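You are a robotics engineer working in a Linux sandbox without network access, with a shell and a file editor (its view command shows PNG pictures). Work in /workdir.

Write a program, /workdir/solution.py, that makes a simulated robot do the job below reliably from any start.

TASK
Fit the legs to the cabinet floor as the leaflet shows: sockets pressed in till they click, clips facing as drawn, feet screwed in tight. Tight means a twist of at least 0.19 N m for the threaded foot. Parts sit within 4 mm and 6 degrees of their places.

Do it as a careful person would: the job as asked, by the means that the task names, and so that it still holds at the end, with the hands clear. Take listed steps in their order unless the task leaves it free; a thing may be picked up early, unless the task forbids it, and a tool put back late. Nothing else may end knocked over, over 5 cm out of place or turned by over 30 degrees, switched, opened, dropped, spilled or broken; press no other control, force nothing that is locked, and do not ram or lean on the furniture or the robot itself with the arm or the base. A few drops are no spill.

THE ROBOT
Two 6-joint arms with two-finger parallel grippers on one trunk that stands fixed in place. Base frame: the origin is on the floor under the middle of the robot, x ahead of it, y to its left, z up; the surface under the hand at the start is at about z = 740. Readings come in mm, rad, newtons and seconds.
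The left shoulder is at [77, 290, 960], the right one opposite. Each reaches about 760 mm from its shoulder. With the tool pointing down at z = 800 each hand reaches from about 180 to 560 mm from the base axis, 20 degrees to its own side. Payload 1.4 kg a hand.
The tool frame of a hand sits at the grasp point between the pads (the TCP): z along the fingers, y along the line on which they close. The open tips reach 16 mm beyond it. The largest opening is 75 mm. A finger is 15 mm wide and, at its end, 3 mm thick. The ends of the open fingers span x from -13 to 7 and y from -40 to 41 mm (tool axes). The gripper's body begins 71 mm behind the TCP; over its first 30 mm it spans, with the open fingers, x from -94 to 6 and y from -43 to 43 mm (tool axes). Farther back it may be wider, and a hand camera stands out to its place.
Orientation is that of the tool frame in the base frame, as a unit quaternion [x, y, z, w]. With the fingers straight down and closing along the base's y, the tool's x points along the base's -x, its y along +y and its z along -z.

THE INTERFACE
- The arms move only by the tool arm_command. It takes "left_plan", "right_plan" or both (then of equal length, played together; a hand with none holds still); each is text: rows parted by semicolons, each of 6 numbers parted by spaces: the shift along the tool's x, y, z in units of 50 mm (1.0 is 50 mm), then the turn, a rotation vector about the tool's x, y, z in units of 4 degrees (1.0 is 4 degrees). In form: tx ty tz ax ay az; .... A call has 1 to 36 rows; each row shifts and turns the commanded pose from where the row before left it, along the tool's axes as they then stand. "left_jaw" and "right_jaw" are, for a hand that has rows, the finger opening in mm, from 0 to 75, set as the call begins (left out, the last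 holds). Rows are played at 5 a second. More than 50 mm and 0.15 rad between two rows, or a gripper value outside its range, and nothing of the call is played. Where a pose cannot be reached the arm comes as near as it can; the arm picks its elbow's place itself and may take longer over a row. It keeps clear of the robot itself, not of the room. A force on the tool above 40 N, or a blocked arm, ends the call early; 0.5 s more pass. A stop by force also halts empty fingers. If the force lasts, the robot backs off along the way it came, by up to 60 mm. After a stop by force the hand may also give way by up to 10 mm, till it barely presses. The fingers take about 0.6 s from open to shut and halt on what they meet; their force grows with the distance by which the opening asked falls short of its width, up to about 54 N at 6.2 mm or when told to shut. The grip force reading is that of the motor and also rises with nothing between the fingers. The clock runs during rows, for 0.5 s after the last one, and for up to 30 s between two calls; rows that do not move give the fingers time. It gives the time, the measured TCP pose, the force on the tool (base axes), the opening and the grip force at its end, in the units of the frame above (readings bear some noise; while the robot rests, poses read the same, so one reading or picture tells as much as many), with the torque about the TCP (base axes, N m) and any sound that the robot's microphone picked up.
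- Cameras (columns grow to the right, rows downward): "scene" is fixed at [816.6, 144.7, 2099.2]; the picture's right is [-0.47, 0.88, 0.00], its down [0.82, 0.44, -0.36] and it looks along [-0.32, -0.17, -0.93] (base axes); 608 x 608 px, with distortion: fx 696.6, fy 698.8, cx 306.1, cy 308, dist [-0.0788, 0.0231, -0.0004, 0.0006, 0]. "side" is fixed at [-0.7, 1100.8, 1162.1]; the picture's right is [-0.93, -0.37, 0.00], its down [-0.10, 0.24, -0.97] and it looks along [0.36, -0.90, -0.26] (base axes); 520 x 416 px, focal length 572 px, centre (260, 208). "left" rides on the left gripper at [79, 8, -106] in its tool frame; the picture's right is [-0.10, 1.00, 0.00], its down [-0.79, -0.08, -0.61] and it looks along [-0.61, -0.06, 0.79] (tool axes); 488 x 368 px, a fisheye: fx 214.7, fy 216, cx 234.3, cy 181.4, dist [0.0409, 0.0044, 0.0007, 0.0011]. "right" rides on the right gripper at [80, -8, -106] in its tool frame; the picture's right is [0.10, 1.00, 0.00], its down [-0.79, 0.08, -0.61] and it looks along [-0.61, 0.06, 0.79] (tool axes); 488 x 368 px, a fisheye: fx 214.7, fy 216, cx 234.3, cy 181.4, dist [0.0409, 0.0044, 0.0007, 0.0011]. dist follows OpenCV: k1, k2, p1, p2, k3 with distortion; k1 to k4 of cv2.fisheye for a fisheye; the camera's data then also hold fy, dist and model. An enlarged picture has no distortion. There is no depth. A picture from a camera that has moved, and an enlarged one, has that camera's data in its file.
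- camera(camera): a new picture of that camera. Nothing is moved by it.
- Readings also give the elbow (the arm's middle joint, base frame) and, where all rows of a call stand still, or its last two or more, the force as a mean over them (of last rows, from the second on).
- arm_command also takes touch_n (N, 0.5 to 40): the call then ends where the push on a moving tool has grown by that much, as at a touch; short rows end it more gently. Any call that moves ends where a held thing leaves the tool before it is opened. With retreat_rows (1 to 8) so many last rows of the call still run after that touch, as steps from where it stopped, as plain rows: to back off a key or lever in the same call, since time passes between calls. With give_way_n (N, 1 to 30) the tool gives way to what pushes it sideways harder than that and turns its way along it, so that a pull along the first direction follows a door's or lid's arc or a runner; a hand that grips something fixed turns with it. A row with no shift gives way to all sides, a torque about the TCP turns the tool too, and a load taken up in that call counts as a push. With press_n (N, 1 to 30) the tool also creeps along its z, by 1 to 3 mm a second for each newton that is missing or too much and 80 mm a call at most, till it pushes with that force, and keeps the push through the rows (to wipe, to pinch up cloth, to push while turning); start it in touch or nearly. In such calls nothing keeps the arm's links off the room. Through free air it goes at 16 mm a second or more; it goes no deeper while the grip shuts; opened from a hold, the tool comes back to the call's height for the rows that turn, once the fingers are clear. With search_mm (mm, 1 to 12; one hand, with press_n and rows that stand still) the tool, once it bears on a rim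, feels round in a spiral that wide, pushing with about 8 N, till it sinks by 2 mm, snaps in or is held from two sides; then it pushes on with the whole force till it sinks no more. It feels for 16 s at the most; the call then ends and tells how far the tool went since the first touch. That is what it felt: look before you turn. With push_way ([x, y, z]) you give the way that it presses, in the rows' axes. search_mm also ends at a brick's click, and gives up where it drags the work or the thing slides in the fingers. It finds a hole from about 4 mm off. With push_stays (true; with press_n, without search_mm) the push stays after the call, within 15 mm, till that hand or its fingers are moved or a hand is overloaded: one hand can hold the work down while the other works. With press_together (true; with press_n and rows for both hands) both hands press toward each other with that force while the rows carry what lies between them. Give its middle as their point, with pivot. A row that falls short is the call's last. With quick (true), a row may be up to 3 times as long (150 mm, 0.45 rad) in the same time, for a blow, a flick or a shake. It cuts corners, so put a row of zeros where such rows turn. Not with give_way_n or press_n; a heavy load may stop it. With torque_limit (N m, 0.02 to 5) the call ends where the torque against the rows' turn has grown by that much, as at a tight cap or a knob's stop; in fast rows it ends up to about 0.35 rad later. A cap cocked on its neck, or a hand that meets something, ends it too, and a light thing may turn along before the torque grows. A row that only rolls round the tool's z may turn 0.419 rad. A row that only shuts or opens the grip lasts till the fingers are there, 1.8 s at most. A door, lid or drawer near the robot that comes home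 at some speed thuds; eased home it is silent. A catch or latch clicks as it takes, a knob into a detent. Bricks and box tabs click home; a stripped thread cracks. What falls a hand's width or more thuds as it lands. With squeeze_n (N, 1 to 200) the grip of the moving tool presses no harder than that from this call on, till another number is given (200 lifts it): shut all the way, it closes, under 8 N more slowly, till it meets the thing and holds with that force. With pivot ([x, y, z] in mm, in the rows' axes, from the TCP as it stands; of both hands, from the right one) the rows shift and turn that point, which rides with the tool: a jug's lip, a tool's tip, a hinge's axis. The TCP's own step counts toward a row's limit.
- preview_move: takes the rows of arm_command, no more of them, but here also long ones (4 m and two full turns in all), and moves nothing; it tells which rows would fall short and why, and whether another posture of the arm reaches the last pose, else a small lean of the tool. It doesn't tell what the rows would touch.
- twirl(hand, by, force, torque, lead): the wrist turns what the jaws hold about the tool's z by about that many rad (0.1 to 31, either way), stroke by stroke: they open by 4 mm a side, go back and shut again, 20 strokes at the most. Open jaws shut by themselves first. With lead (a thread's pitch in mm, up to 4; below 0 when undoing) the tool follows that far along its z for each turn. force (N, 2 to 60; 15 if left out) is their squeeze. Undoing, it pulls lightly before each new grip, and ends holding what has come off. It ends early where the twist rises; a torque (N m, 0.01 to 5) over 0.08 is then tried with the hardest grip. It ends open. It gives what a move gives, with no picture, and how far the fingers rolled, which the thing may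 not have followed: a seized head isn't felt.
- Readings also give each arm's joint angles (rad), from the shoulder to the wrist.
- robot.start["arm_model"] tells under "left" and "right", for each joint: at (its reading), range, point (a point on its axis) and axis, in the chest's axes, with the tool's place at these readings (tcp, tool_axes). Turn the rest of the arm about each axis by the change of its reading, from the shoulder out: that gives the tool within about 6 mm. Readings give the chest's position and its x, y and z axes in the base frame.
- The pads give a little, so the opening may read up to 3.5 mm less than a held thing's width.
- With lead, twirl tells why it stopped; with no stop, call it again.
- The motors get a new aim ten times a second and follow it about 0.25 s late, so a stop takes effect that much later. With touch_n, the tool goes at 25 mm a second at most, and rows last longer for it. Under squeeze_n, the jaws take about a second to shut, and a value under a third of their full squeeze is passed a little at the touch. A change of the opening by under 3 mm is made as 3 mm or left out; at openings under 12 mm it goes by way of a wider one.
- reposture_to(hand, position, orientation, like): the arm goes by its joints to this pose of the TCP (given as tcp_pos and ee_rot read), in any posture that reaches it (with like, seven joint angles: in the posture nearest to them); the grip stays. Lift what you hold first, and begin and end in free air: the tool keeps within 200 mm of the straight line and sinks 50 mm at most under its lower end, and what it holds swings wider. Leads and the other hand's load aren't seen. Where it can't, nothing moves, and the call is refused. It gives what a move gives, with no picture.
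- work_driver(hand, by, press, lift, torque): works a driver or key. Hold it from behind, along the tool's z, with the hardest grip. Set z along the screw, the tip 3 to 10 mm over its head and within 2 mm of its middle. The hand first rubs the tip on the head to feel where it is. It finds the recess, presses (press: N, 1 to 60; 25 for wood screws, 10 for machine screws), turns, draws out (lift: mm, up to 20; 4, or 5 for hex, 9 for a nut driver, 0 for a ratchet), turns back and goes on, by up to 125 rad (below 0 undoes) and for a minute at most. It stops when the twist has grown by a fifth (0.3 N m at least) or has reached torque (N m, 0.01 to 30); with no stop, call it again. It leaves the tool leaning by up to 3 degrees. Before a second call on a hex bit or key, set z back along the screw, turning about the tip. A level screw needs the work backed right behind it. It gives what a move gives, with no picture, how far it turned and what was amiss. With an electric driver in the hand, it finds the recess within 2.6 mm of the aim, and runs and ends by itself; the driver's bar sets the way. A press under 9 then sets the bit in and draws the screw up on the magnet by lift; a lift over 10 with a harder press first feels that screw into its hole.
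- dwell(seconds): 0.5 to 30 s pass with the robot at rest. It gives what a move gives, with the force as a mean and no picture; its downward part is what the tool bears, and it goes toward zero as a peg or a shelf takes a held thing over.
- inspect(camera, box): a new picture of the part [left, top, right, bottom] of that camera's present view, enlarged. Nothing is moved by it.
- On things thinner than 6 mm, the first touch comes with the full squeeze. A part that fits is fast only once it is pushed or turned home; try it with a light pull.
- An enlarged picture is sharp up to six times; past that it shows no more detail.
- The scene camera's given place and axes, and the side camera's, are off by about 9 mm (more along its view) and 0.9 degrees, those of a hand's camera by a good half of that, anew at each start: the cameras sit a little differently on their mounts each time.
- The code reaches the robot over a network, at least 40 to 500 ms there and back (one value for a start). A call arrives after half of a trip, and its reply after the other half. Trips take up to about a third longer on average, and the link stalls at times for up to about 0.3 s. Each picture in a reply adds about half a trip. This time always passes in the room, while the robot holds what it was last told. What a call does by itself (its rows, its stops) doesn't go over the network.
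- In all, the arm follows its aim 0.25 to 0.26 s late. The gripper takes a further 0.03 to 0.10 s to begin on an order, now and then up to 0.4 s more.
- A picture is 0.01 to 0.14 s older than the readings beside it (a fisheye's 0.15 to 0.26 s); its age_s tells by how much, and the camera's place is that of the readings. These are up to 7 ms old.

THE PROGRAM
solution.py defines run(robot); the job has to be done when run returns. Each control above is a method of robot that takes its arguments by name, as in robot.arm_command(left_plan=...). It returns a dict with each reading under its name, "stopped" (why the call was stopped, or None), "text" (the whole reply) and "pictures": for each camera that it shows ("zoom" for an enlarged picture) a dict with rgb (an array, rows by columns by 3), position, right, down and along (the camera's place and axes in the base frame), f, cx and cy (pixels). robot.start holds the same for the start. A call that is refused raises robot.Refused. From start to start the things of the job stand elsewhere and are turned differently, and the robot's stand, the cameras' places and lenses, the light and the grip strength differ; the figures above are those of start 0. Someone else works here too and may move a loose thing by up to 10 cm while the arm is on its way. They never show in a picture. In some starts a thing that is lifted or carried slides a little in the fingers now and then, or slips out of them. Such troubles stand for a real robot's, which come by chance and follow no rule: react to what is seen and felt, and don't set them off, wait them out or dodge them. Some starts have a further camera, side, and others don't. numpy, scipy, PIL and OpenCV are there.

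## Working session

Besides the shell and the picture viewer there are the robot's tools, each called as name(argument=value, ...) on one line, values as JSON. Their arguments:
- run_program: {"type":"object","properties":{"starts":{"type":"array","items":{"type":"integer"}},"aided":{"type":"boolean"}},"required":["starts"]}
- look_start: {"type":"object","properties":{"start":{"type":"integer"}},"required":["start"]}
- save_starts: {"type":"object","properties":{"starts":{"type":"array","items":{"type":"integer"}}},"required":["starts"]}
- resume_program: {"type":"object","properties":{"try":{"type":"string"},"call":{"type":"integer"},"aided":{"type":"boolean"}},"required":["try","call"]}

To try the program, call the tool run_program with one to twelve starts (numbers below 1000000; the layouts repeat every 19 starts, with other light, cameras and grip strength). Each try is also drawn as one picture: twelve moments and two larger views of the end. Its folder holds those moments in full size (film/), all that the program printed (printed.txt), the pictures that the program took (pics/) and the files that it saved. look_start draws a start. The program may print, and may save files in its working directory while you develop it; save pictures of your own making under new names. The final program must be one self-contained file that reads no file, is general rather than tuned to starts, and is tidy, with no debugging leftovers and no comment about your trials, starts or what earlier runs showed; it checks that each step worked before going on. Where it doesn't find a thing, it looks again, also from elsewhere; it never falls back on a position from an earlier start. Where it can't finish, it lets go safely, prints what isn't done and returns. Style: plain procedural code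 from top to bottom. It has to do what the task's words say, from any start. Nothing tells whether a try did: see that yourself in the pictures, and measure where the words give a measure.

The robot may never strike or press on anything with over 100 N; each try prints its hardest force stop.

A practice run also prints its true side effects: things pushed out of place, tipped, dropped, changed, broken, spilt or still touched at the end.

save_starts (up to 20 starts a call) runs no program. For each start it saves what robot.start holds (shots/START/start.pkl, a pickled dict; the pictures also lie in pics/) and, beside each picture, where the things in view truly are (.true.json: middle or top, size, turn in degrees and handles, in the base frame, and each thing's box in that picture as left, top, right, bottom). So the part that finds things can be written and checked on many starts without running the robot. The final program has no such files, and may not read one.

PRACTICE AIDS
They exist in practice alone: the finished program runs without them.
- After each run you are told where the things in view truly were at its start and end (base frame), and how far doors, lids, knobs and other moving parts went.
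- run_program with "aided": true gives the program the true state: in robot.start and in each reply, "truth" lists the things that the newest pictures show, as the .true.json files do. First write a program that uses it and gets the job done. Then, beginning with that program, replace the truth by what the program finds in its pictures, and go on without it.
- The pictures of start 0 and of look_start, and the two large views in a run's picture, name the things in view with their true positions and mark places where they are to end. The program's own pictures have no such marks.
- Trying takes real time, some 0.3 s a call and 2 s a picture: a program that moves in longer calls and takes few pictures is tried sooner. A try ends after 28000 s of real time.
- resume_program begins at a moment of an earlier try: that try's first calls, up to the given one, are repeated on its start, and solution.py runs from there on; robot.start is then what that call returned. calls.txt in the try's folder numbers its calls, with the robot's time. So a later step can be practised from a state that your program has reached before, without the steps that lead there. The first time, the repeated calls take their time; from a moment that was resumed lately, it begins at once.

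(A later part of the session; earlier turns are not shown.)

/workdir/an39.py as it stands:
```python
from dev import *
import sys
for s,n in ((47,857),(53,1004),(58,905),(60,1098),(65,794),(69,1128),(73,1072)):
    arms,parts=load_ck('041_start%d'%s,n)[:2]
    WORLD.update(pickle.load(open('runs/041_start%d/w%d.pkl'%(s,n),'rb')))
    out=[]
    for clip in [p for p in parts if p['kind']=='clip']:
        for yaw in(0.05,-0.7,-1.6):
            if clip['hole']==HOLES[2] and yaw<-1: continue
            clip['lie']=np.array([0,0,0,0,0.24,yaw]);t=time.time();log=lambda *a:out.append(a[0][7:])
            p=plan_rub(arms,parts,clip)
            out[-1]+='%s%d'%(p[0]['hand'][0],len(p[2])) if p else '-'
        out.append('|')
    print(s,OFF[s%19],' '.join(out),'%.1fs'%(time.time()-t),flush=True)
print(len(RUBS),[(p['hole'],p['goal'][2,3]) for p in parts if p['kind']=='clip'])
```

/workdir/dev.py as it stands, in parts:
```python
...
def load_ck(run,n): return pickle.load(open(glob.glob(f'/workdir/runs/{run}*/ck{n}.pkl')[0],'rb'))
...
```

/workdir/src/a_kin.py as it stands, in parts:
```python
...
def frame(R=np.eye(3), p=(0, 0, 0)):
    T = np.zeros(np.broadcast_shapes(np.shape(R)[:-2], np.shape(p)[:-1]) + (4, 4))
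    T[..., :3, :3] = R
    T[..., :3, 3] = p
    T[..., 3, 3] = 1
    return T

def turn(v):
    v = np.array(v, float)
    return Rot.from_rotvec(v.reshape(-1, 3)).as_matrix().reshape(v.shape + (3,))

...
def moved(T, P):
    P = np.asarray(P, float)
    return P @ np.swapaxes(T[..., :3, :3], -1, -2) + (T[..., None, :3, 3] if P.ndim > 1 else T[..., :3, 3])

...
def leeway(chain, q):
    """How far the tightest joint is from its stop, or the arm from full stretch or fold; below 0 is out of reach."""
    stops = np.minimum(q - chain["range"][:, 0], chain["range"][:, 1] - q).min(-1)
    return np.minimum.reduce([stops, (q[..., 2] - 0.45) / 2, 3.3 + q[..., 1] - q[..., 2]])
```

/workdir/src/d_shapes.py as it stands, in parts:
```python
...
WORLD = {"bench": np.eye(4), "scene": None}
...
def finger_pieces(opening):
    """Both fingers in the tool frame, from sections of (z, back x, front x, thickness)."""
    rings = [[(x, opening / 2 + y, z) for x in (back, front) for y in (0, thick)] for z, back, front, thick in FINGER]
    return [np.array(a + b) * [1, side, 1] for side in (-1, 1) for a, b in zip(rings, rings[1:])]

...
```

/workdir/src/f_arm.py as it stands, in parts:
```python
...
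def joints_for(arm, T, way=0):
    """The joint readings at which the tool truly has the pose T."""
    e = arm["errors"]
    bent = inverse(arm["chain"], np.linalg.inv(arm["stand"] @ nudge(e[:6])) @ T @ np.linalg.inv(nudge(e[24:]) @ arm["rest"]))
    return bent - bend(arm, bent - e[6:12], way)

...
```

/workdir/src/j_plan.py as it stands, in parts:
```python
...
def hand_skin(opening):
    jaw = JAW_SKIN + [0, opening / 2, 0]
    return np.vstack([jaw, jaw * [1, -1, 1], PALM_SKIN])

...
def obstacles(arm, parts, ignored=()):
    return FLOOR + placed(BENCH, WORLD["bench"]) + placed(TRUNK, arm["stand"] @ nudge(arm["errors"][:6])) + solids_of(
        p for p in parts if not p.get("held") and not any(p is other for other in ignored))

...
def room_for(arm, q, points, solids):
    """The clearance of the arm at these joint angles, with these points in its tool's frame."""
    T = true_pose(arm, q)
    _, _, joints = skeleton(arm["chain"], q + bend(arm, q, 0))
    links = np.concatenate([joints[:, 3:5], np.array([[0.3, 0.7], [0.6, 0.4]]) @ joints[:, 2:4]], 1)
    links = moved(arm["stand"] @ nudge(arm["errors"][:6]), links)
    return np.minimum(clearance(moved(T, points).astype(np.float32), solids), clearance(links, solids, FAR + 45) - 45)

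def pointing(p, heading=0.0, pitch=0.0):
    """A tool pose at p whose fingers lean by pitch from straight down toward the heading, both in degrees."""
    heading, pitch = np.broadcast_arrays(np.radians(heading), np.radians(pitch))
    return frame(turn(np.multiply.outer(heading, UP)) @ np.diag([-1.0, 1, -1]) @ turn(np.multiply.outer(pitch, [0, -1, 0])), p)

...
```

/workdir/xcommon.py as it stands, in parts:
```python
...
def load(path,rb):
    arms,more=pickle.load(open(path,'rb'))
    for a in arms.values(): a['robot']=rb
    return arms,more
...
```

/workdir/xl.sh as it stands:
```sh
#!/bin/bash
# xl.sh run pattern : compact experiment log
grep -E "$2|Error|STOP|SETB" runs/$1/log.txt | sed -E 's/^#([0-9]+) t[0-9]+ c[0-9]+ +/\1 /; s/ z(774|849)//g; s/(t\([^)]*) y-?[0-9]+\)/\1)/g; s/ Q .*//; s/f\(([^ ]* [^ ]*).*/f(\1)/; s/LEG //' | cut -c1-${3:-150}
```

```bash
cd /workdir; cat src/m_handle.py src/y_run.py src/z_dev.py src/b_dev.py; cat dev.py | head -60
```

```text
SEAT = {"socket": 759.0, "tube": 774.0, "clip": 800.0, "foot": 861.0}
MOUTH = {"socket": FLOOR_Z, "tube": 800.0, "clip": 879.0, "foot": 879.0}
SQUEEZE = {"socket": 200, "tube": 200, "clip": 25, "foot": 200}

def refit(views, parts, part):
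    """Measures a loose part anew. Gives the shift from its old pose to the new one."""
    doubt = [4, 4, 0.7, 0, 0, 0.15] if part.get("rest") else [4, 4, 2, 0.08, 0.08, 0.15]
    if part["kind"] != "clip" and abs(part["T"][2, 2]) > 0.99:
        doubt[5] = 0
    T, share = fit_part(hiding(views, but(parts, part)), part["kind"], part["T"], doubt, (9, 6, 4, 3, 2, 2))
    log("  refit", show(gap(part["T"], T)), "%.2f" % share)  #DEV
    check(share > 0.2, "a %s isn't seen where it was" % part["kind"])
    shift, part["T"] = T @ np.linalg.inv(part["T"]), T
    versus(part, "refit")  #DEV
    return shift

def fetch(arm, parts, part, tool, grip):
    """Picks a part up by this grip."""
    kind, width = part["kind"], GRIPS[part["kind"]][grip][1]
    part["failures"] = part.get("failures", 0) + 1
    travel(arm, parts, within_reach(arm, raised(tool, max(915 - tool[2, 3], 80))), 2, opening_for(width))
    views = [look(arm, parts)]
    check_places(views[0], parts)
    tool = refit(views, parts, part) @ tool
    travel(arm, parts, joints_for(arm, raised(tool, 55)), 3)
    views.append(look(arm, parts))
    check_places(views[1], parts)
    tool = refit(views[-1 if part.get("rest") else 0:], parts, part) @ tool
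    settle(arm, raised(tool, min(moved(part["T"], np.vstack(SHAPES[kind]))[:, 2].max() - tool[2, 3] + 24, 45)), within=1.5)
    above = straight(arm, tool, step=8, wait=3)
    rep(arm, "down %.1f" % above)  #DEV
    if 1.5 < above < 5:
        above = straight(arm, raised(tool, -above / 2), step=4, wait=2) - above / 2
    check(above < 5, "the fingers met something beside a %s" % kind)
    stay(arm, 1, 0, squeeze_n=SQUEEZE[kind])
    stay(arm, 2)
    rep(arm, "shut")  #DEV
    check(-4.5 < arm["width"] - width < 2.5, "a %s isn't rightly between the fingers" % kind)
    arm["grip"] = np.linalg.inv(true_pose(arm)) @ part["T"]
    arm["grip"][1, 3] = np.linalg.inv(GRIPS[kind][grip][0])[1, 3]
    arm["held"], arm["held width"], part["held"] = part, arm["width"], True
    straight(arm, raised(true_pose(arm), 55), step=12)
    part["failures"] -= 1

def sharpened(zoom):
    """Search widths that suit an enlarged picture, for a fit that is already near."""
    return np.maximum(np.array([4, 2.5, 1.6, 1.1, 1.1]) * zoom["f"][0] / 215, 2)

def fit_held(arm, parts, view):
    """Measures how the part lies in the fingers. Gives whether it is seen there."""
    part, tool, grip = arm["held"], true_pose(arm), arm["grip"]
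    kind, others = part["kind"], but(parts, part)
    views, edges = hiding([view], others), part_edges(kind, 1.0)
    doubt = [2.5, 0.6, 2.5, 0.012, 0.07, 0.012, 0.15 if kind == "clip" else 1e-4]
    place = lambda x: tool @ nudge(x[:6]) @ grip @ frame(turn(x[6] * UP))
    starts = [(0, 0, 0, 0)] + [(0, 0, 0, 0.25), (0, 0, 0, -0.25)] * (kind == "clip") + [
        (0, 6, 0, 0), (0, 0, 0.2, 0), (0, 0, -0.2, 0), (6, 0, 0, 0), (-6, 0, 0, 0), (0, 12, 0, 0), (0, 5, 0.4, 0), (0, 5, -0.4, 0)]
    fits = []
    for along, out, tip, spin in starts:
        fits.append(fit_edges(views, edges, place, doubt, (10, 7, 5, 3, 2, 2), [along, 0, out, 0, tip, 0, spin], 0.5))
        if fits[-1][1] > 0.75 * fits[-1][2]:
            break
    x, matched, seen, _ = max(fits, key=lambda fit: fit[1] / (fit[2] + 20))
    log("  held", show(x[:6]), "%.1f" % np.degrees(x[6]), matched, seen, len(fits))  #DEV
    zoom = close_up(arm, view, moved(place(x), np.vstack(SHAPES[kind])))
    x, matched, seen, _ = fit_edges(hiding([zoom], others), edges, place, doubt, sharpened(zoom), x, 0.7)
    log("  zoom", show(x[:6]), "%.1f" % np.degrees(x[6]), matched, seen, "swell %.1f" % DEV["swell"])  #DEV
    if matched > 0.4 * seen + 10:
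        arm["grip"], part["T"] = np.linalg.inv(tool) @ place(x), place(x)
    versus(part, "held")  #DEV
    return matched > 0.4 * seen + 10

def fit_lean(views, parts, tube):
    """Measures how a tube leans in its socket."""
    pivot = frame(p=[*tube["hole"], SEAT["tube"] + 8])
    place = lambda x: pivot @ nudge(np.r_[x[:2], 0, x[2:], 0]) @ frame(p=-8 * UP)
    start = np.r_[0, 0, turn_of(tube["T"][:3, :3])[:2]] if tube["T"][2, 2] < 1 else None
    x, matched, seen, _ = fit_edges(hiding(views, but(parts, tube)), part_edges("tube"), place, [0.6, 0.6, 0.04, 0.04], (8, 5, 3, 2, 2), start, 0.4)
    log("  lean", show(np.r_[x[:2], 0, x[2:], 0]), matched, seen, "top", moved(place(x), [0, 0, 105])[:2] - tube["hole"])  #DEV
    if matched > 0.4 * seen + 10:
        tube["T"] = place(x)
    versus(tube, "lean")  #DEV

def hand_for(arm, parts, goal, rise, ignored=()):
    """The cost and the hand's pose of the best way to hold the part at the goal, as it lies in the fingers now."""
    grips = [(np.linalg.inv(arm["grip"]), arm["held width"], 0)]
    cost, tools = options(arm, arm["held"]["kind"], goal, obstacles(arm, parts, ignored), rise, grips)
    return cost[0], tools[0]

def show_held(arm, parts, tool):
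    """Holds the part near this pose with nothing but the white floor behind it, and measures it there.

    Gives the picture, or None if the part isn't seen in the fingers from two places.
    """
    held = arm["held"]
    shifts = np.array([(x, y, z) for x in range(-120, 151, 15) for y in range(-180, 181, 15) for z in (0, 25, 50)], float)
    poses = frame(p=shifts) @ tool
    eye, corners = moved(poses, arm["mount"][:3, 3]), moved(poses @ arm["grip"], np.vstack(BULK[held["kind"]]))
    sight = unit(corners.mean(1) - eye)
    behind = eye + sight * ((FLOOR_Z - eye[:, 2]) / np.minimum(sight[:, 2], -0.1))[:, None]
    others = np.vstack([moved(p["T"], PART_SKIN[p["kind"]][::6]) for p in but(parts, held)] + [UP])
    spread = (unit(corners - eye[:, None]) @ sight[..., None]).min(1)
    crowd = ((unit(others - eye[:, None]) @ sight[..., None])[..., 0] > spread - 0.01).sum(1)
    cost = np.maximum(np.abs(behind[:, :2]) - [70, 85], 0).sum(1) + 0.3 * np.linalg.norm(shifts, axis=1) + 6 * np.minimum(crowd, 25)
    Q = joints_for(arm, poses)
    cost[leeway(arm["chain"], Q) < 0.06] = np.inf
    for _ in range(2):
        best = np.argsort(cost)[:min(200, np.isfinite(cost).sum())]
        check(len(best), "a pose is out of reach")
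        i = best[np.minimum(room_for(arm, Q[best], carried(arm), obstacles(arm, parts)), 12).argmax()]
        travel(arm, parts, Q[i], 3)
        view = look(arm, parts)
        if fit_held(arm, parts, view):
            return view
        cost += 100 * (np.linalg.norm(shifts - shifts[i], axis=1) < 50)
    return None

def bear_down(arm, T):
    """Pushes straight down toward T, harder step by step, to just under the arm's force stop."""
    push = 16
    for _ in range(5):
        reply = play(arm, line(arm, T), step=8, wait=2, push=-push * UP)
        rep(arm, "push %.0f" % push)  #DEV
        force = reply[arm["hand"] + "_wrist_force"][2]
        if arm["aim"] is None or force > (28 if arm["clicked"] else 34):
            break
        push += min(36 - force, 12)
    relieve(arm)

def press_socket(arm, parts, seated, hole):
    """Sets the socket on its hole and, if it is seen to stand in the mouth, presses it home. Gives whether it clicked."""
    arm["clicked"] = False
    above = straight(arm, raised(seated, 5), step=4, wait=2)
    rep(arm, "touch %.1f" % (above + 5))  #DEV
    look(arm, parts)
    versus(arm["held"], "touch", True)  #DEV
    if np.linalg.norm(arm["held"]["T"][:2, 3] - hole) < 1.8:
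        bear_down(arm, raised(seated, 2))
        rep(arm, "eased")  #DEV
    return arm["clicked"]

def slide_on(arm, entered, seated):
    """Lowers a part that fits loosely, first a little way and then to its seat. Gives whether it got there."""
    above = straight(arm, entered, step=5, wait=2)
    rep(arm, "enter %.1f" % above)  #DEV
    if above > 6:
        return False
    above = straight(arm, raised(seated, -3), step=8, wait=2)
    rep(arm, "seat %.1f" % (above - 3))  #DEV
    if above > 4.5:
        above = straight(arm, raised(seated, -3), step=8, wait=3, push=-8 * UP)
        rep(arm, "seat %.1f" % (above - 3))  #DEV
    return above < 6

def rise_over(kind, goal):
    return MOUTH[kind] - goal[2, 3] + 14

def put_in(arms, arm, parts, goal, step):
    """Fits the held part at its place. Gives whether that worked; if not, the part is still held."""
    part, hole = arm["held"], step[1]
    kind, rise = part["kind"], rise_over(part["kind"], goal)
    leg = [p for p in parts if p.get("hole") == hole]
    tube = next((p for p in leg if p["kind"] == "tube"), None)
    for aside in ((0, 0), (0, 0), (1.5, 0), (-1.5, 0), (0, 1.5), (0, -1.5)):
        cost, seated = hand_for(arm, parts, goal, rise, leg)
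        if not np.isfinite(cost):
            return False
        upright = seated @ arm["grip"]
        views = [show_held(arm, parts, raised(seated, rise + 12))]
        if views[0] is None or not np.isfinite(hand_for(arm, parts, goal, rise, leg)[0]):
            return False
        seated = frame(p=seated[:3, :2] @ aside * [1, 1, 0]) @ upright @ np.linalg.inv(arm["grip"])
        tip = arm["grip"][:3, 3]
        for settled in range(5):
            if tube:
                fit_lean(views[-1:] if kind == "clip" else views, parts, tube)
            lean = moved(tube["T"], HEIGHT["tube"] * UP)[:2] - hole if tube else np.zeros(2)
            mouth = frame(p=[*lean, rise - 14]) @ seated
            if not settled:
                travel(arm, parts, joints_for(arm, raised(mouth, 16)), 0)
            elif np.linalg.norm((moved(true_pose(arm), tip) - moved(mouth, tip))[:2]) < 0.6 + 0.2 * settled:
                break
            settle(arm, raised(mouth, 5), point=tip, within=0.8 if settled else 1.2)
            views[1:] = [look(arm, parts)]
            versus(part, "hover")  #DEV
        if press_socket(arm, parts, seated, hole) if kind == "socket" else slide_on(arm, raised(mouth, -12), seated):
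            versus(dict(part, T=true_pose(arm) @ arm["grip"]), "seated", True)  #DEV
            part.update(step=step, hole=hole, goal=goal)
            let_go(arm, max(rise, 40))
            return True
        relieve(arm)
        straight(arm, raised(mouth, 16), step=10)
        follow_floor(arms, parts)
    return False

def set_down(arm, parts, station):
    """Lets go of the held part in the station's first pose, and measures where it has come to rest, near the second."""
    part = arm["held"]
    cost, tool = hand_for(arm, parts, station[0], 45)
    check(np.isfinite(cost), "a %s can't be set down" % part["kind"])
    level = tool @ arm["grip"]
    show_held(arm, parts, raised(tool, 45))
    tool = level @ np.linalg.inv(arm["grip"])
    travel(arm, parts, joints_for(arm, raised(tool, 25)), 2)
    look(arm, parts)
    settle(arm, raised(tool, 12), within=3)
    straight(arm, raised(tool, -2), step=4, wait=2)
    rep(arm, "set down")  #DEV
    let_go(arm, 45)
    part.update(T=station[1] @ np.linalg.inv(station[0]) @ level, rest=True)
    go(arm, [within_reach(arm, raised(true_pose(arm), 50))], wait=2)
    refit([look(arm, parts)], parts, part)

# The leaflet's steps: each part's hole, its underside's height over its kind's seat, and the way that a clip's plate faces.
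JOB = ([(kind, hole, 0, 0) for kind in ("socket", "tube") for hole in HOLES]
       + [("clip", HOLES[0], 0, 90), ("clip", HOLES[2], 0, 90), ("clip", HOLES[2], HEIGHT["clip"], 180), ("clip", HOLES[3], 0, 180)]
       + [("foot", hole, 0, 0) for hole in HOLES])

def set_aside(arm, parts):
    """Puts down whatever the hand holds, on a free place of the floor."""
    kind = arm["held"]["kind"]
    pairs = stations(kind, but(parts, arm["held"]), sum(LETTINGS[kind], []))
    check(len(pairs), "there is no room to set a %s down" % kind)
    set_down(arm, parts, min(pairs, key=lambda pair: hand_for(arm, parts, pair[0], 45)[0] + 20 * (pair[0, 2, 2] < 0.99)))

def free_hands(arms, parts):
    """Puts down or lets go of what the hands hold, and parks the arms."""
    for arm in arms:
        if np.abs(arm["q"] - PARKED).max() > 0.2:
            relieve(arm)
            if arm["held"] and arm["held"].get("hole"):
                let_go(arm, 40)
            elif arm["held"]:
                go(arm, [within_reach(arm, raised(true_pose(arm), 30))], step=12)
                set_aside(arm, parts)
            elif true_pose(arm)[2, 3] < 925:
                stay(arm, 3, max(arm["jaw"], min(arm["width"] + 11, 75)))
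                go(arm, [within_reach(arm, drawn_back(true_pose(arm), 35))], step=12)
    park(arms, parts)

def do_step(arms, parts, step):
    """Makes the next move toward one step of the job. Gives whether the step is done."""
    kind, hole, height, heading = step
    goal = frame(turn(np.radians(heading) * UP), [*hole, SEAT[kind] + height])
    loose = [p for p in parts if p["kind"] == kind and not p.get("hole")]
    check(loose, "no loose %s is found" % kind)
    move = plan_move(arms, parts, loose, goal, rise_over(kind, goal), [p for p in parts if p.get("hole") == hole])
    check(move, "no hand can get at a %s" % kind)
    arm, part, tool, grip, station = move
    log("MOVE", step, arm["hand"], middle(part).round(), "pitch %.0f" % np.degrees(np.arccos(min(1, -tool[2, 2]))), "w", GRIPS[kind][grip][1], "" if station is None else station[0][:3, 2:].T.round(2).tolist())  #DEV
    park(arms, parts, arm)
    fetch(arm, parts, part, tool, grip)
    if station is not None:
        set_down(arm, parts, station)
    elif put_in(arms, arm, parts, goal, step):
        look(arm, parts)
        versus(part, "DONE")  #DEV
    else:
        log("FAILED to put in")  #DEV
        set_aside(arm, parts)
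    return "step" in part

def open_steps(parts):
    return [step for step in JOB if not any(p.get("step") == step for p in parts)]

def loose_feet(parts):
    return [p for p in parts if p["kind"] == "foot" and p.get("hole") and not p.get("tight")]

def stray_clips(parts):
    return [p for p in parts if p["kind"] == "clip" and p.get("hole") and not p.get("set")]

def left_to_do(parts):
    leg = lambda hole: "the %s %s leg" % ("far" if hole[0] > 0 else "near", "left" if hole[1] > 0 else "right")
    return (["fitting a %s to %s" % (kind, leg(hole)) for kind, hole, _, _ in open_steps(parts)]
            + ["tightening the foot of " + leg(p["hole"]) for p in loose_feet(parts)]
            + ["setting a clip straight on " + leg(p["hole"]) for p in stray_clips(parts)])

def work(arms, parts):
    """Goes through the job. After a setback it frees the hands and looks for the loose parts anew."""
    setbacks, moves, upset = 0, 0, not parts
    while left_to_do(parts) and setbacks < 8 and moves < 12:
        try:
            if upset:
                free_hands(arms, parts)
                if WORLD["scene"] is None:
                    place_scene(arms)
                if open_steps(parts):
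                    survey(arms, parts)
                upset = False
            checkpoint(arms, parts, 16 - len(open_steps(parts)) + sum("tight" in p or "set" in p for p in parts))  #DEV
            moves += 1
            follow_floor(arms, parts)
            if open_steps(parts):
                if not do_step(arms, parts, open_steps(parts)[0]):
                    continue
            elif loose_feet(parts):
                screw(arms, parts, loose_feet(parts)[0])
            else:
                set_clips(arms, parts, min(stray_clips(parts), key=lambda p: p.get("rounds", 0))["hole"])
            setbacks = moves = 0
        except (RuntimeError, ValueError, arms[0]["robot"].Refused) as trouble:
            print("Setback:", trouble)
            log("SETBACK", trouble, "" if isinstance(trouble, RuntimeError) else __import__("traceback").format_exc())  #DEV
            upset, setbacks = True, setbacks + 1

def run(robot):
    arms, parts = [make_arm(robot, hand, np.eye(4)) for hand in ("left", "right")], []
    for arm in arms:
        play(arm, [PARKED], jaw=75)
    work(arms, parts)
    for _ in range(3):
        try:
            free_hands(arms, parts)
            break
        except (RuntimeError, ValueError, robot.Refused) as trouble:
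            print("Setback:", trouble)
    print("Not done: %s." % ", ".join(left_to_do(parts)) if left_to_do(parts) else "Done.")
    for hole in HOLES: leg_state(hole, "end")  #DEV

OFF={0:(100,0),1:(0,0),2:(50,-50),3:(0,0),4:(50,150),5:(50,-50),6:(100,0),7:(150,50),8:(0,0),9:(100,50),10:(50,0),11:(100,150),12:(150,50),13:(150,0),14:(0,0),15:(0,50),16:(150,150),17:(50,50),18:(0,100)}
class Spy:
    def __init__(s,r): s.r=r;s.start=r.start;s.n=0;s.truth=r.start.get('truth');s.Refused=r.Refused;s.clock=r.start['clock']
    def __getattr__(s,k):
        def f(**a):
            if s.clock>DEV.get('tmax',2500)+200: raise KeyboardInterrupt
            s.n+=1;o=getattr(s.r,k)(**a);s.clock=o.get('clock',s.clock)
            if o.get('truth'): s.truth=o['truth']
            if 'heard' in o['text'] and 'snap' not in o['text']: log('HEARD',[l for l in o['text'].split('\n') if 'heard' in l])
            return o
        return f
def flush_views():
    for v in KEPT:
        w={k:x for k,x in v.items() if k not in('layers','tints','rgb')}
        w['png']=cv2.imencode('.png',v['rgb'])[1]
        if 'hidden' in w: w['hidden']=cv2.imencode('.png',w['hidden'])[1]
        os.makedirs('views',exist_ok=True);pickle.dump(w,open('views/%d.pkl'%v['n'],'wb'))
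    KEPT.clear()
def checkpoint(arms,parts,done):
    n=DEV['robot'].n;flush_views();log('CHECKPOINT',n,'done',done)
    pickle.dump(([{k:v for k,v in a.items() if k!='robot' and k!='reply'} for a in arms],parts,done,n),open('ck%d.pkl'%n,'wb'));pickle.dump({'bench':WORLD['bench'],'scene':dict(WORLD['scene'],layers=None,hidden=None)},open('w%d.pkl'%n,'wb'))
    if done>=DEV.get('until',99) or DEV['robot'].clock>DEV.get('tmax',2500) or os.path.exists('/workdir/STOP') or os.path.exists('STOP'): raise KeyboardInterrupt
def restore(robot):
    arms,parts,done,robot.n=pickle.load(open(DEV['resume'],'rb'))
    for a in arms:
        a['robot']=robot
        if DEV.get('call',robot.n)!=robot.n: a['aim']=None;a['q']=np.array(robot.start[a['hand']+'_joint angles'])[a['chain']['used']]
    robot.n=DEV.get('call',robot.n)
    w=DEV['resume'].replace('/ck','/w')
    for p in parts:
        if p.get('hole'): p.setdefault('goal',p['T'])
    if os.path.exists(w): WORLD.update(pickle.load(open(w,'rb')))
    else:
        stands=[a['stand'] for a in arms];park(arms,parts);place_scene(arms)
        for a,s in zip(arms,stands): a['stand']=s
    return arms,parts,done
real_run=run
if os.path.exists('/workdir/exp.py'): exec(open('/workdir/exp.py').read())
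def run(robot):
    import json,traceback
    start=int(os.getcwd().split('start')[-1].split('_')[0].split('/')[0]) if 'start' in os.getcwd() else None
    if os.path.exists('/workdir/dev.json'): DEV.update(json.load(open('/workdir/dev.json')))
    if robot.start['clock']<1: DEV['resume']=None
    if start is None: start=DEV['start']
    DEV.update(robot=Spy(robot),log=open('log.txt','w'),centre=np.array([335+OFF[start%19][0],-105+OFF[start%19][1],0.]))
    try: work(*restore(DEV['robot'])) if DEV.get('resume') else real_run(DEV['robot'])
    except KeyboardInterrupt: print('stopped early')
    except Exception: log(traceback.format_exc());print(traceback.format_exc()[-400:])
    finally: flush_views();log('END')
import pickle, time, os  #DEV
np.set_printoptions(suppress=True, precision=2, linewidth=200)  #DEV
KEPT, DEV = [], {"robot": None, "log": None, "centre": None}  #DEV
def keep(view):  #DEV
    view["n"] = getattr(DEV["robot"], "n", 0)  #DEV
    KEPT.append(view)  #DEV
def log(*a):  #DEV
    r = DEV["robot"]  #DEV
    print(*(["#%d t%.0f c%.0f" % (r.n, r.clock, time.process_time())] if r else []), *a, file=DEV["log"], flush=True)  #DEV
def show(x): return "(%.1f %.1f %.1f | %.1f %.1f %.1f)" % (*x[:3], *np.degrees(x[3:]))  #DEV
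def notes(r): return [l for l in r["text"].split("\n") if not l.startswith(("left_", "right_", "clock", "chest")) and "joints allow" not in l and not l.startswith(("stops so", "stopped in"))]  #DEV
def rep(arm, tag=""):  #DEV
    r, h = arm["reply"], arm["hand"]  #DEV
    log(tag, h[0], true_pose(arm)[:3, 3].round(1), "F", r.get(h + "_mean force", r[h + "_wrist_force"]), "Q", r[h + "_torque"], "w", r[h + "_gripper_width"], (r["stopped"] or "")[28:110], notes(r) or "")  #DEV
def versus(part, tag="", fresh=False):  #DEV
    r = DEV["robot"]  #DEV
    if not r or not r.truth: return  #DEV
    if fresh: r.camera(camera="scene")  #DEV
    kind, T = part["kind"], part["T"]  #DEV
    mid = moved(T, [13 * (kind == "clip"), 0, HEIGHT[kind] / 2])  #DEV
    ts = [t for t in r.truth if kind in t["name"]]  #DEV
    if not ts: return log("   truth", tag, kind, "not seen")  #DEV
    t = min(ts, key=lambda t: np.linalg.norm(np.array(t["centre"]) - DEV["centre"] - mid))  #DEV
    yaw = np.degrees(np.arctan2(T[1, 0], T[0, 0])) + 90  #DEV
    log("   truth", tag, kind, np.array(t["centre"]) - DEV["centre"], "est-truth", (mid - t["centre"] + DEV["centre"]).round(1), "tilt %s/%.1f" % (t["tilt"], np.degrees(np.arccos(min(1, T[2, 2])))), "yaw %s" % t["yaw"] + ("/%.1f" % ((yaw + 180) % 360 - 180) if kind == "clip" else ""), t["foot_top_z"])  #DEV
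def leg_state(hole, tag=""):  #DEV
    r = DEV["robot"]  #DEV
    if not r or not r.truth: return  #DEV
    r.camera(camera="scene")  #DEV
    near = [t for t in r.truth if np.hypot(*(np.array(t["centre"]) - DEV["centre"])[:2] - hole) < 30]  #DEV
    axis = next((np.array(t["centre"][:2]) for t in near if "socket" in t["name"]), DEV["centre"][:2] + hole)  #DEV
    log("   LEG", tag, " ".join("%s(%d %d z%d t%d y%d)" % (t["name"].split()[-1][0], *(t["centre"][:2] - axis), t["foot_top_z"][0], t["tilt"], t["yaw"]) for t in sorted(near, key=lambda t: t["centre"][2]) if "socket" not in t["name"]))  #DEV
import glob,pickle,json,time
for f in sorted(glob.glob('/workdir/src/[a-w]_*.py')): exec(compile(open(f).read(),f,'exec'))
from tr import truth
from mont import mont
from scipy.optimize import least_squares
np.set_printoptions(suppress=True,precision=2,linewidth=200)
OFF={0:(100,0),1:(0,0),2:(50,-50),3:(0,0),4:(50,150),5:(50,-50),6:(100,0),7:(150,50),8:(0,0),9:(100,50),10:(50,0),11:(100,150),12:(150,50),13:(150,0),14:(0,0),15:(0,50),16:(150,150),17:(50,50),18:(0,100)}
def centre(i): return np.array([335+OFF[i%19][0],-105+OFF[i%19][1],0.])
ALL=[(x,y) for x in(-85,85) for y in(-160,160)]
def draw_fit(v,k=1):
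    im=cv2.resize(v['rgb'][...,::-1],None,fx=k,fy=k,interpolation=cv2.INTER_CUBIC).copy()
    ok,uv,n,off,hgt,good=v['fit']
    for p,g in zip(uv,good): cv2.circle(im,tuple(np.round((p+0.5)*k-0.5).astype(int)),1,(0,255,0) if g else (0,0,255),-1)
    return im
def draw_fit(v,k=1,gamma=1):
    im=cv2.resize((255*(v['rgb'][...,::-1]/255.)**gamma).astype(np.uint8),None,fx=k,fy=k,interpolation=cv2.INTER_CUBIC).copy()
    if 'hidden' in v:
        im[cv2.resize(v['hidden'],im.shape[1::-1],interpolation=0)>0,0]=110
    if 'fit' in v:
        uv,n,off,hgt=v['fit']
        for p,g in zip(uv,(hgt>0)&(abs(off)<1.2)):
            x,y=np.round((p+0.5)*k-0.5).astype(int);im[y:y+2,x:x+2]=(0,255,0) if g else (0,0,255)
    return im
def tool_of(r,h): return frame(Rot.from_quat(r[h+'_ee_rot']).as_matrix(),r[h+'_tcp_pos'])
SETS=[96,97,98,99,100,102,103,104,107,108,112,113]
HEIGHT={'socket':41,'tube':105,'foot':44,'clip':14}
def true_part(t,c):
    kind=next(k for k in SHAPES if k in t['name']);p=np.array(t['centre'])-c
    a=np.radians(t['yaw']-90)
    if kind=='clip': p=p-12*np.array([np.cos(a),np.sin(a),0])
    return {'kind':kind,'T':frame(turn(a*UP),[p[0],p[1],t['foot_top_z'][0]]),'tilt':t['tilt'],'centre':np.array(t['centre'])-c}
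def survey_data(i):
    V,tr,S,arms=pickle.load(open(glob.glob(f'/workdir/runs/*_start{i}/survey.pkl')[-1],'rb'))
    given=V['scene']['T'];m=locate(V['scene'],HOLES,np.r_[[10]*3,[0.016]*3],0.03)
    for n in('zl','zr','zm'): V[n]['T']=V['scene']['T']@np.linalg.inv(given)@V[n]['T']
    return V,[true_part(t,centre(i)) for t in truth(i%19)],S,arms,m
def load_view(run,n):
    w=pickle.load(open(glob.glob(f'/workdir/runs/{run}*/views/{n}.pkl')[0],'rb'))
    w['rgb']=cv2.imdecode(w.pop('png'),1)
    if 'hidden' in w: w['hidden']=cv2.imdecode(w['hidden'],0)
    return w
def load_ck(run,n): return pickle.load(open(glob.glob(f'/workdir/runs/{run}*/ck{n}.pkl')[0],'rb'))
def draw_parts(v,parts,k=1,gamma=0.8):
    v=dict(v);v.pop('fit',0);im=draw_fit(v,k,gamma)
    for p in parts:
        P=outline([moved(p['T'],V) for V in SHAPES[p['kind']]],v['T'][:3,3],0,2)[0]
        P=P[(P-v['T'][:3,3])@v['T'][:3,2]>0]
        for x,y in np.round((project(v,P)+0.5)*k-0.5).astype(int):
            if 0<=x<im.shape[1] and 0<=y<im.shape[0]: im[y,x]=(0,255,0)
    return im
def tile(ims,cols,out='/workdir/v/m.png'):
    h,w=max(i.shape[0] for i in ims),max(i.shape[1] for i in ims);rows=-(-len(ims)//cols)
    M=np.zeros((rows*h,cols*w,3),np.uint8)
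    for k,i in enumerate(ims): M[k//cols*h:k//cols*h+i.shape[0],k%cols*w:k%cols*w+i.shape[1]]=i
    cv2.imwrite(out,M)
```

```bash
cd /workdir; sed -i 's/;log=lambda \*a:out.append(a\[0\]\[7:\])//; s/^import sys/import sys,dev\ndev.log=lambda *a:out.append(a[0][7:])/' an39.py; timeout 550 python3 an39.py; ./xl.sh 044_start49 "TRY|LEG|POSE" | cut -c1-150 | head -70
```

```text
47 (100, 50) 3.7r2 3.7r6 4.1r11 | 2.3l2 2.4l6 | 2.7l2 4.0l6 | 2.4l2 3.3l6 inf- | 0.1s
53 (0, 50) 2.2l2 2.6l6 10.5l11 | 2.3l2 2.4l6 | 7.9l2 8.3l6 | inf- 38.7l3 37.9r7 | 1.8s
58 (0, 0) 4.3r2 5.4r6 | 2.3l2 2.6l6 10.3l11 | 2.6l2 2.6l6 | inf- 28.4r4 31.9r8 | 1.9s
60 (0, 0) 6.8r2 7.0r6 | inf- 36.1r3 36.2r7 | 2.3l2 2.6l6 10.3l11 | 2.6l2 2.6l6 | 2.1s
65 (0, 0) 7.9l2 8.2l6 | inf- 36.1l3 38.3r7 | 2.3l2 2.8l6 10.4l11 | 2.6l2 2.6l6 | 2.1s
69 (150, 50) 2.9l2 4.3l6 inf- | 2.7r2 2.8r6 3.7r11 | 2.6r2 3.8r6 | 2.3l2 2.5l6 | 2.0s
73 (150, 150) 2.5l2 2.9r6 4.3r11 | 2.7l2 3.4l6 | 2.6l2 4.4l6 inf- | 2.3l2 2.5l6 | 2.2s
3575 [((-85.0, -160.0), np.float64(800.0)), ((-85.0, 160.0), np.float64(814.0)), ((85.0, 160.0), np.float64(800.0)), ((-85.0, 160.0), np.float64(800.0))]
886 POSE (-85.0, 160.0) left [[-0.66, 0.7, -0.26, 45.65], [0.67, 0.71, 0.22, -5.72], [0.34, -0.03, -0.94, 19.17]] 13.662082931137036
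889 TRY (-85.0, 160.0) 1.5 6
890 before c(2 12 z800 t0 y169) c(-12 7 z809 t16 y-119) t(0 0 t0) f(0 0)
895 rubbed c(4 12 z800 t0 y170) c(-10 5 z814 t1 y-118) t(1 -1 t1) f(1 -1)
899 left c(3 12 z800 t0 y169) c(-12 6 z810 t15 y-117) t(0 -1 t0) f(0 -1)
900 TRY (-85.0, 160.0) 3 6
901 before c(3 12 z800 t0 y169) c(-12 6 z810 t15 y-117) t(0 -1 t0) f(0 -1)
907 rubbed c(4 12 z800 t0 y170) c(-11 4 z813 t4 y-115) t(1 -1 t0) f(1 -1)
911 left c(3 12 z800 t0 y170) c(-12 5 z810 t15 y-115) t(0 -1 t0) f(0 -1)
912 TRY (-85.0, 160.0) 0.5 6
913 before c(3 12 z800 t0 y170) c(-12 5 z810 t15 y-115) t(0 -1 t0) f(0 -1)
918 rubbed c(4 12 z800 t1 y169) c(-9 4 z814 t2 y-115) t(2 -1 t2) f(3 -2)
922 left c(3 12 z800 t0 y168) c(-13 5 z810 t14 y-113) t(0 -1 t0) f(0 -1)
923 TRY (-85.0, 160.0) 3 9
924 before c(3 12 z800 t0 y168) c(-13 5 z810 t14 y-113) t(0 -1 t0) f(0 -1)
929 rubbed c(3 12 z799 t3 y169) c(-10 3 z815 t2 y-112) t(2 -1 t2) f(3 -2)
933 left c(3 12 z800 t0 y169) c(-13 4 z810 t14 y-112) t(0 -1 t0) f(0 -1)
934 TRY (-85.0, 160.0) 5 6
935 before c(3 12 z800 t0 y169) c(-13 4 z810 t14 y-112) t(0 -1 t0) f(0 -1)
940 rubbed c(3 11 z800 t0 y169) c(-11 3 z813 t4 y-107) t(1 -1 t1) f(2 -1)
944 left c(3 11 z800 t0 y169) c(-12 3 z810 t11 y-108) t(0 -1 t0) f(0 -1)
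946 POSE (-85.0, -160.0) right [[-0.94, -0.27, -0.2, 45.55], [-0.24, 0.96, -0.17, 1.59], [0.23, -0.11, -0.97, 20.26]] 14.73091691223145
952 TRY (-85.0, -160.0) 1.5 6
953 before c(-3 14 z796 t16 y-174) t(-1 0 t0) f(-1 0)
958 rubbed c(-2 11 z800 t1 y-175) t(-1 -1 t1) f(-1 -2)
962 left c(-2 11 z800 t0 y-175) t(-1 -1 t0) f(-1 -1)
963 TRY (-85.0, -160.0) 3 6
964 before c(-2 11 z800 t0 y-175) t(-1 -1 t0) f(-1 -1)
969 rubbed c(-2 10 z800 t2 y-172) t(0 -2 t2) f(0 -4)
973 left c(-2 11 z800 t0 y-172) t(0 -1 t0) f(0 -1)
974 TRY (-85.0, -160.0) 0.5 6
975 before c(-2 11 z800 t0 y-172) t(0 -1 t0) f(0 -1)
980 rubbed c(-2 11 z800 t0 y-172) t(0 -1 t0) f(0 -1)
984 left c(-2 11 z800 t0 y-172) t(0 -1 t0) f(0 -1)
985 TRY (-85.0, -160.0) 3 9
986 before c(-2 11 z800 t0 y-172) t(0 -1 t0) f(0 -1)
991 rubbed c(-3 11 z800 t0 y-171) t(0 -1 t0) f(0 -1)
995 left c(-3 11 z800 t0 y-171) t(0 -1 t0) f(0 -1)
996 TRY (-85.0, -160.0) 5 6
997 before c(-3 11 z800 t0 y-171) t(0 -1 t0) f(0 -1)
1002 rubbed c(-2 10 z801 t3 y-173) t(0 -3 t3) f(1 -5)
1006 left c(-2 11 z800 t0 y-172) t(0 -1 t0) f(0 -1)
1008 POSE (85.0, 160.0) left [[-0.73, -0.68, 0.1, 41.6], [-0.6, 0.56, -0.56, 8.25], [0.33, -0.47, -0.82, 18.47]] 14.34454345703125
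1013 TRY (85.0, 160.0) 1.5 6
1014 before c(14 3 z796 t14 y100) t(1 1 t0) f(1 1)
1020 rubbed c(11 3 z800 t1 y101) t(-1 0 t0) f(-1 0)
1024 left c(11 2 z800 t0 y101) t(-1 0 t0) f(-1 0)
1025 TRY (85.0, 160.0) 3 6
1026 before c(11 2 z800 t0 y101) t(-1 0 t0) f(-1 0)
1031 rubbed c(11 2 z800 t6 y102) t(-2 0 z773 t3) f(-5 -1)
1035 left c(13 3 z797 t11 y102) t(-1 0 t0) f(-1 0)
1036 TRY (85.0, 160.0) 0.5 6
1037 before c(13 3 z797 t11 y102) t(-1 0 t0) f(-1 0)
1042 rubbed c(12 3 z799 t3 y102) t(-1 0 t0) f(-1 0)
1046 left c(12 2 z799 t2 y102) t(-1 0 t0) f(-1 0)
1047 TRY (85.0, 160.0) 3 9
1048 before c(12 2 z799 t2 y102) t(-1 0 t0) f(-1 0)
1053 rubbed c(11 2 z800 t2 y103) t(-1 0 t1) f(-2 0)
1057 left c(12 3 z798 t6 y102) t(-1 0 t0) f(-1 0)
1058 TRY (85.0, 160.0) 5 6
1059 before c(12 3 z798 t6 y102) t(-1 0 t0) f(-1 0)
1065 rubbed c(10 2 z800 t5 y104) t(-3 -1 z773 t4) f(-6 -2)
1069 left c(11 3 z800 t0 y103) t(-1 0 t0) f(-1 0)
```

```bash
cd /workdir; cat > an45.py <<'E'
from dev import *
s,n=58,905
arms,parts=load_ck('041_start%d'%s,n)[:2]
WORLD.update(pickle.load(open('runs/041_start%d/w%d.pkl'%(s,n),'rb')))
print([(p['hole'],p['goal'][2,3]) for p in parts if p['kind']=='clip'])
clip=next(p for p in parts if p['kind']=='clip' and p['hole']==(-85,-160))
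side, lean, spin, y = (v.ravel() for v in np.meshgrid(np.radians(np.arange(-120, 121, 10)), np.arange(0, 76, 5), np.arange(0, 360, 10), [0, -8, 8, -15, 15]))
tools = frame(turn(np.radians(lean)[:, None] * np.column_stack([-np.sin(side), np.cos(side), 0 * side]))) @ pointing([0, 0, 0], spin)
fingers = np.vstack(finger_pieces(0));fingers = fingers[fingers[:, 2] > -20]
first = moved(tools, fingers)[..., 0].argmin(1)
tools[:, :3, 3] = np.column_stack([0 * y + 36, y, 0 * y + 9]) - (tools[:, :3, :3] @ fingers[first, :, None])[..., 0]
tip=fingers[first,2]>0
for arm in arms:
    S=obstacles(arm,parts,[clip])
    Q=joints_for(arm, clip['goal'] @ frame(p=[(-2, 0, 0), (9, 0, -6), (9, 0, 25)]) @ tools[:, None])
    sp=leeway(arm['chain'],Q).min(1);k=np.flatnonzero(sp>0.04)
    room=np.array([room_for(arm,Q[k,j],hand_skin(0),S) for j in range(3)]).T
    print(arm['hand'],len(k),(room.min(1)>3).sum(),((room.min(1)>3)&tip[k]).sum())
    for j in np.argsort(-room.min(1)+lean[k]/10+abs(y[k])/4+20*~tip[k])[:8]:
        i=k[j];print('  side %.0f lean %.0f spin %.0f y %.0f'%(np.degrees(side[i]),lean[i],spin[i],y[i]),'x',tools[i,:3,0].round(2),'sp %.2f'%sp[i],room[j].round(1),fingers[first[i]])
print(finger_pieces(0))
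E
timeout 550 python3 an45.py; cat src/d_shapes.py | head -75
```

```text
[((-85.0, 160.0), np.float64(814.0)), ((85.0, 160.0), np.float64(800.0)), ((-85.0, 160.0), np.float64(800.0)), ((-85.0, -160.0), np.float64(800.0))]
left 14563 0 0
  side -70 lean 25 spin 80 y 0 x [-0.2  -0.91 -0.37] sp 0.07 [ 0.1 -0.7  3.6] [ 6.5  2.4 14. ]
  side -70 lean 25 spin 80 y -8 x [-0.2  -0.91 -0.37] sp 0.14 [ 4.  -0.8  5.6] [ 6.5  2.4 14. ]
  side -60 lean 25 spin 90 y -8 x [-0.04 -0.93 -0.37] sp 0.07 [ 2.1 -1.   9. ] [ 6.5  2.4 14. ]
  side -70 lean 25 spin 90 y -8 x [-0.03 -0.92 -0.4 ] sp 0.12 [-1.1 -1.2 10.4] [ 6.5  2.4 14. ]
  side -70 lean 30 spin 90 y 0 x [-0.04 -0.88 -0.47] sp 0.22 [-0.4 -3.2 11.6] [ 6.5  2.4 14. ]
  side -60 lean 25 spin 100 y 0 x [ 0.13 -0.91 -0.4 ] sp 0.10 [-0.5 -4.1 10.2] [-5.7  2.4 14. ]
  side -70 lean 25 spin 80 y -15 x [-0.2  -0.91 -0.37] sp 0.19 [ 4.1 -0.8  7.4] [ 6.5  2.4 14. ]
  side -60 lean 25 spin 90 y -15 x [-0.04 -0.93 -0.37] sp 0.14 [ 2.4 -1.  10.8] [ 6.5  2.4 14. ]
right 39359 202 3
  side 70 lean 30 spin 280 y 8 x [-0.21  0.88 -0.43] sp 0.06 [ 5.7  3.7 16.9] [ 6.5 -2.4 14. ]
  side 10 lean 10 spin 300 y -15 x [-0.49  0.87  0.06] sp 0.18 [ 3.   3.3 13. ] [ 6.5 -2.4 14. ]
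  side -10 lean 10 spin 310 y 0 x [-0.63  0.76  0.13] sp 0.11 [ 0.4 -1.  12.2] [ 6.5 -2.4 14. ]
  side -50 lean 20 spin 100 y 0 x [ 0.14 -0.94 -0.3 ] sp 0.19 [ 1.   0.  10.4] [-5.7  2.4 14. ]
  side 20 lean 10 spin 310 y -8 x [-0.64  0.77  0.06] sp 0.05 [ 1.  1. 13.] [ 6.5 -2.4 14. ]
  side -30 lean 20 spin 260 y 0 x [0.19 0.97 0.12] sp 0.30 [-0.3 -0.1 18.7] [-5.7 -2.4 14. ]
  side 10 lean 10 spin 310 y -8 x [-0.64  0.77  0.09] sp 0.07 [ 2.2  0.6 12.8] [ 6.5 -2.4 14. ]
  side 50 lean 20 spin 260 y 0 x [ 0.14  0.94 -0.3 ] sp 0.06 [ 1.  -0.5 10.4] [-5.7 -2.4 14. ]
[array([[ -5.7,  -0. ,  14. ],
       [ -5.7,  -2.4,  14. ],
       [  6.5,  -0. ,  14. ],
       [  6.5,  -2.4,  14. ],
       [-29. ,  -0. , -16. ],
       [-29. ,  -5.5, -16. ],
       [ 10. ,  -0. , -16. ],
       [ 10. ,  -5.5, -16. ]]), array([[-29. ,  -0. , -16. ],
       [-29. ,  -5.5, -16. ],
       [ 10. ,  -0. , -16. ],
       [ 10. ,  -5.5, -16. ],
       [-50. ,  -0. , -54. ],
       [-50. , -25. , -54. ],
       [ 12. ,  -0. , -54. ],
       [ 12. , -25. , -54. ]]), array([[ -5.7,   0. ,  14. ],
       [ -5.7,   2.4,  14. ],
       [  6.5,   0. ,  14. ],
       [  6.5,   2.4,  14. ],
       [-29. ,   0. , -16. ],
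       [-29. ,   5.5, -16. ],
       [ 10. ,   0. , -16. ],
       [ 10. ,   5.5, -16. ]]), array([[-29. ,   0. , -16. ],
       [-29. ,   5.5, -16. ],
       [ 10. ,   0. , -16. ],
       [ 10. ,   5.5, -16. ],
       [-50. ,   0. , -54. ],
       [-50. ,  25. , -54. ],
       [ 12. ,   0. , -54. ],
       [ 12. ,  25. , -54. ]])]

TABLE_Z, BOARD_Z, FLOOR_Z = 740.0, 752.0, 770.0
FLOOR_X, FLOOR_Y, GREEN = 132.0, 210.0, 18.0
BOARD = (-175.0, 144.5, -440.0, 440.0)
HOLE_X, HOLE_Y, HOLE_R = 85.0, 160.0, 17.5
HOLES = [(HOLE_X, HOLE_Y), (HOLE_X, -HOLE_Y), (-HOLE_X, HOLE_Y), (-HOLE_X, -HOLE_Y)]

def drum(r, z0, z1, n=32, top=None):
    t = np.arange(n) * 2 * np.pi / n
    return np.array([(s * np.cos(a), s * np.sin(a), z) for z, s in ((z0, r), (z1, top or r)) for a in t])

def block(x0, x1, y0, y1, z0, z1):
    return np.array([(x, y, z) for x in (x0, x1) for y in (y0, y1) for z in (z0, z1)], float)

def bevelled(x0, x1, y0, y1, z0, z1):
    return np.vstack([block(x0 + a, x1 - a, y0 + b, y1 - b, z0 + c, z1 - c) for a, b, c in 0.8 - 0.8 * np.eye(3)])

def ring_piece(a0, a1):
    return np.array([(r * np.cos(a), r * np.sin(a), z) for a in np.radians([a0, a1]) for r in (16.7, 20.9) for z in (0.1, 13.9)])

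# A part's frame lies at the middle of its underside, with z along its axis; a clip's plate faces its x.
SHAPES = {"socket": [drum(17, 0, 11), drum(28, 11, 14.5), drum(21.2, 14.5, 41, top=20.3)],
          "tube": [drum(16, 0, 105)],
          "foot": [np.vstack([drum(9, 0, 0)[:32], drum(11, 2, 33)]), drum(27.7, 33, 44)],
          "clip": [ring_piece(a, a + 17.5) for a in np.arange(14) * 17.5 - 122.5]
                  + [bevelled(17.5, 33.5, -6.9, 6.9, 0, 14), bevelled(31.4, 36, -21.7, 21.7, 0, 14)]}
BAND_Z, BORE_R = 92.0, 12.1
HEIGHT = {kind: max(V[:, 2].max() for V in pieces) for kind, pieces in SHAPES.items()}
MIDDLE = {kind: np.array([8.0 * (kind == "clip"), 0, HEIGHT[kind] / 2]) for kind in SHAPES}
# The turns in degrees, about the part's x or y, in which it can rest on a level top.
RESTS = {"socket": [(0, 0), (0, 45), (0, 106), (0, 180)], "tube": [(0, 0), (0, 90)], "foot": [(0, 0), (0, 62), (0, 180)],
         "clip": [(0, 0), (0, 90), (90, 0), (0, -90)]}
FINGER = [(14, -5.7, 6.5, 2.4), (-16, -29, 10, 5.5), (-54, -50, 12, 25)]
SHELF = block(-80, 160, -430, 430, 750, 850)
# What stands round the floor: the leaflet, the rag, the cloth, the back wall and the board's holders.
FIXTURES = ([np.array([(x, y, z) for y in (-135, 305) for x, z in ((168, 740), (375, 1005), (440, 740))], float),
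             block(165, 350, -430, -165, 740, 805), block(-200, 200, -760, -465, 740, 760), block(470, 500, -900, 460, 740, 1150)]
            + [drum(r, BOARD_Z, BOARD_Z + h, 12) + [x, side * y, 0] for side in (-1, 1)
               for x, y, r, h in ((43, 262, 22, 10), (109, 262, 22, 10), (37, 345, 18, 22), (120, 345, 18, 22))])

# All places are kept in the floor's frame. The floor lies loose, so the bench and the scene camera have poses in it.
WORLD = {"bench": np.eye(4), "scene": None}

def ground(x, y):
    """The height of the top that lies at x, y."""
    u, v = (a * x + b * y + c for a, b, _, c in np.linalg.inv(WORLD["bench"])[:2])
    on_board = (u > BOARD[0]) & (u < BOARD[1]) & (v > BOARD[2]) & (v < BOARD[3])
    return np.where((np.abs(x) < FLOOR_X) & (np.abs(y) < FLOOR_Y), FLOOR_Z, np.where(on_board, BOARD_Z, TABLE_Z))

def resting(kind, rest, heading=0.0, x=0.0, y=0.0, z=None):
    """The pose of a part that rests in this way with its middle over x, y."""
    R = turn(heading * UP) @ turn(np.radians([*rest, 0]))
    low = (np.vstack(SHAPES[kind]) @ R[2]).min()
    return frame(R, np.r_[[x, y] - R[:2] @ MIDDLE[kind], (ground(x, y) if z is None else z) - low])

def middle(part):
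    return moved(part["T"], MIDDLE[part["kind"]])

def open_holes(parts):
    return [hole for hole in HOLES if not any(p.get("hole") == hole for p in parts)]

def hulls(parts):
    return [moved(p["T"], np.vstack(SHAPES[p["kind"]])) for p in parts]

def faces(V):
    """The planes that bound a convex piece, as rows of an outward normal and an offset."""
    return np.unique(np.round(ConvexHull(V).equations, 5), axis=0)

FACES = {kind: [faces(V) for V in pieces] for kind, pieces in SHAPES.items()}

def outside_by(kind, P):
    """About how far points in a part's frame lie outside it; below 0 is inside."""
    return np.min([(P @ F[:, :3].T + F[:, 3]).max(-1) for F in FACES[kind]], 0)

def finger_pieces(opening):
```

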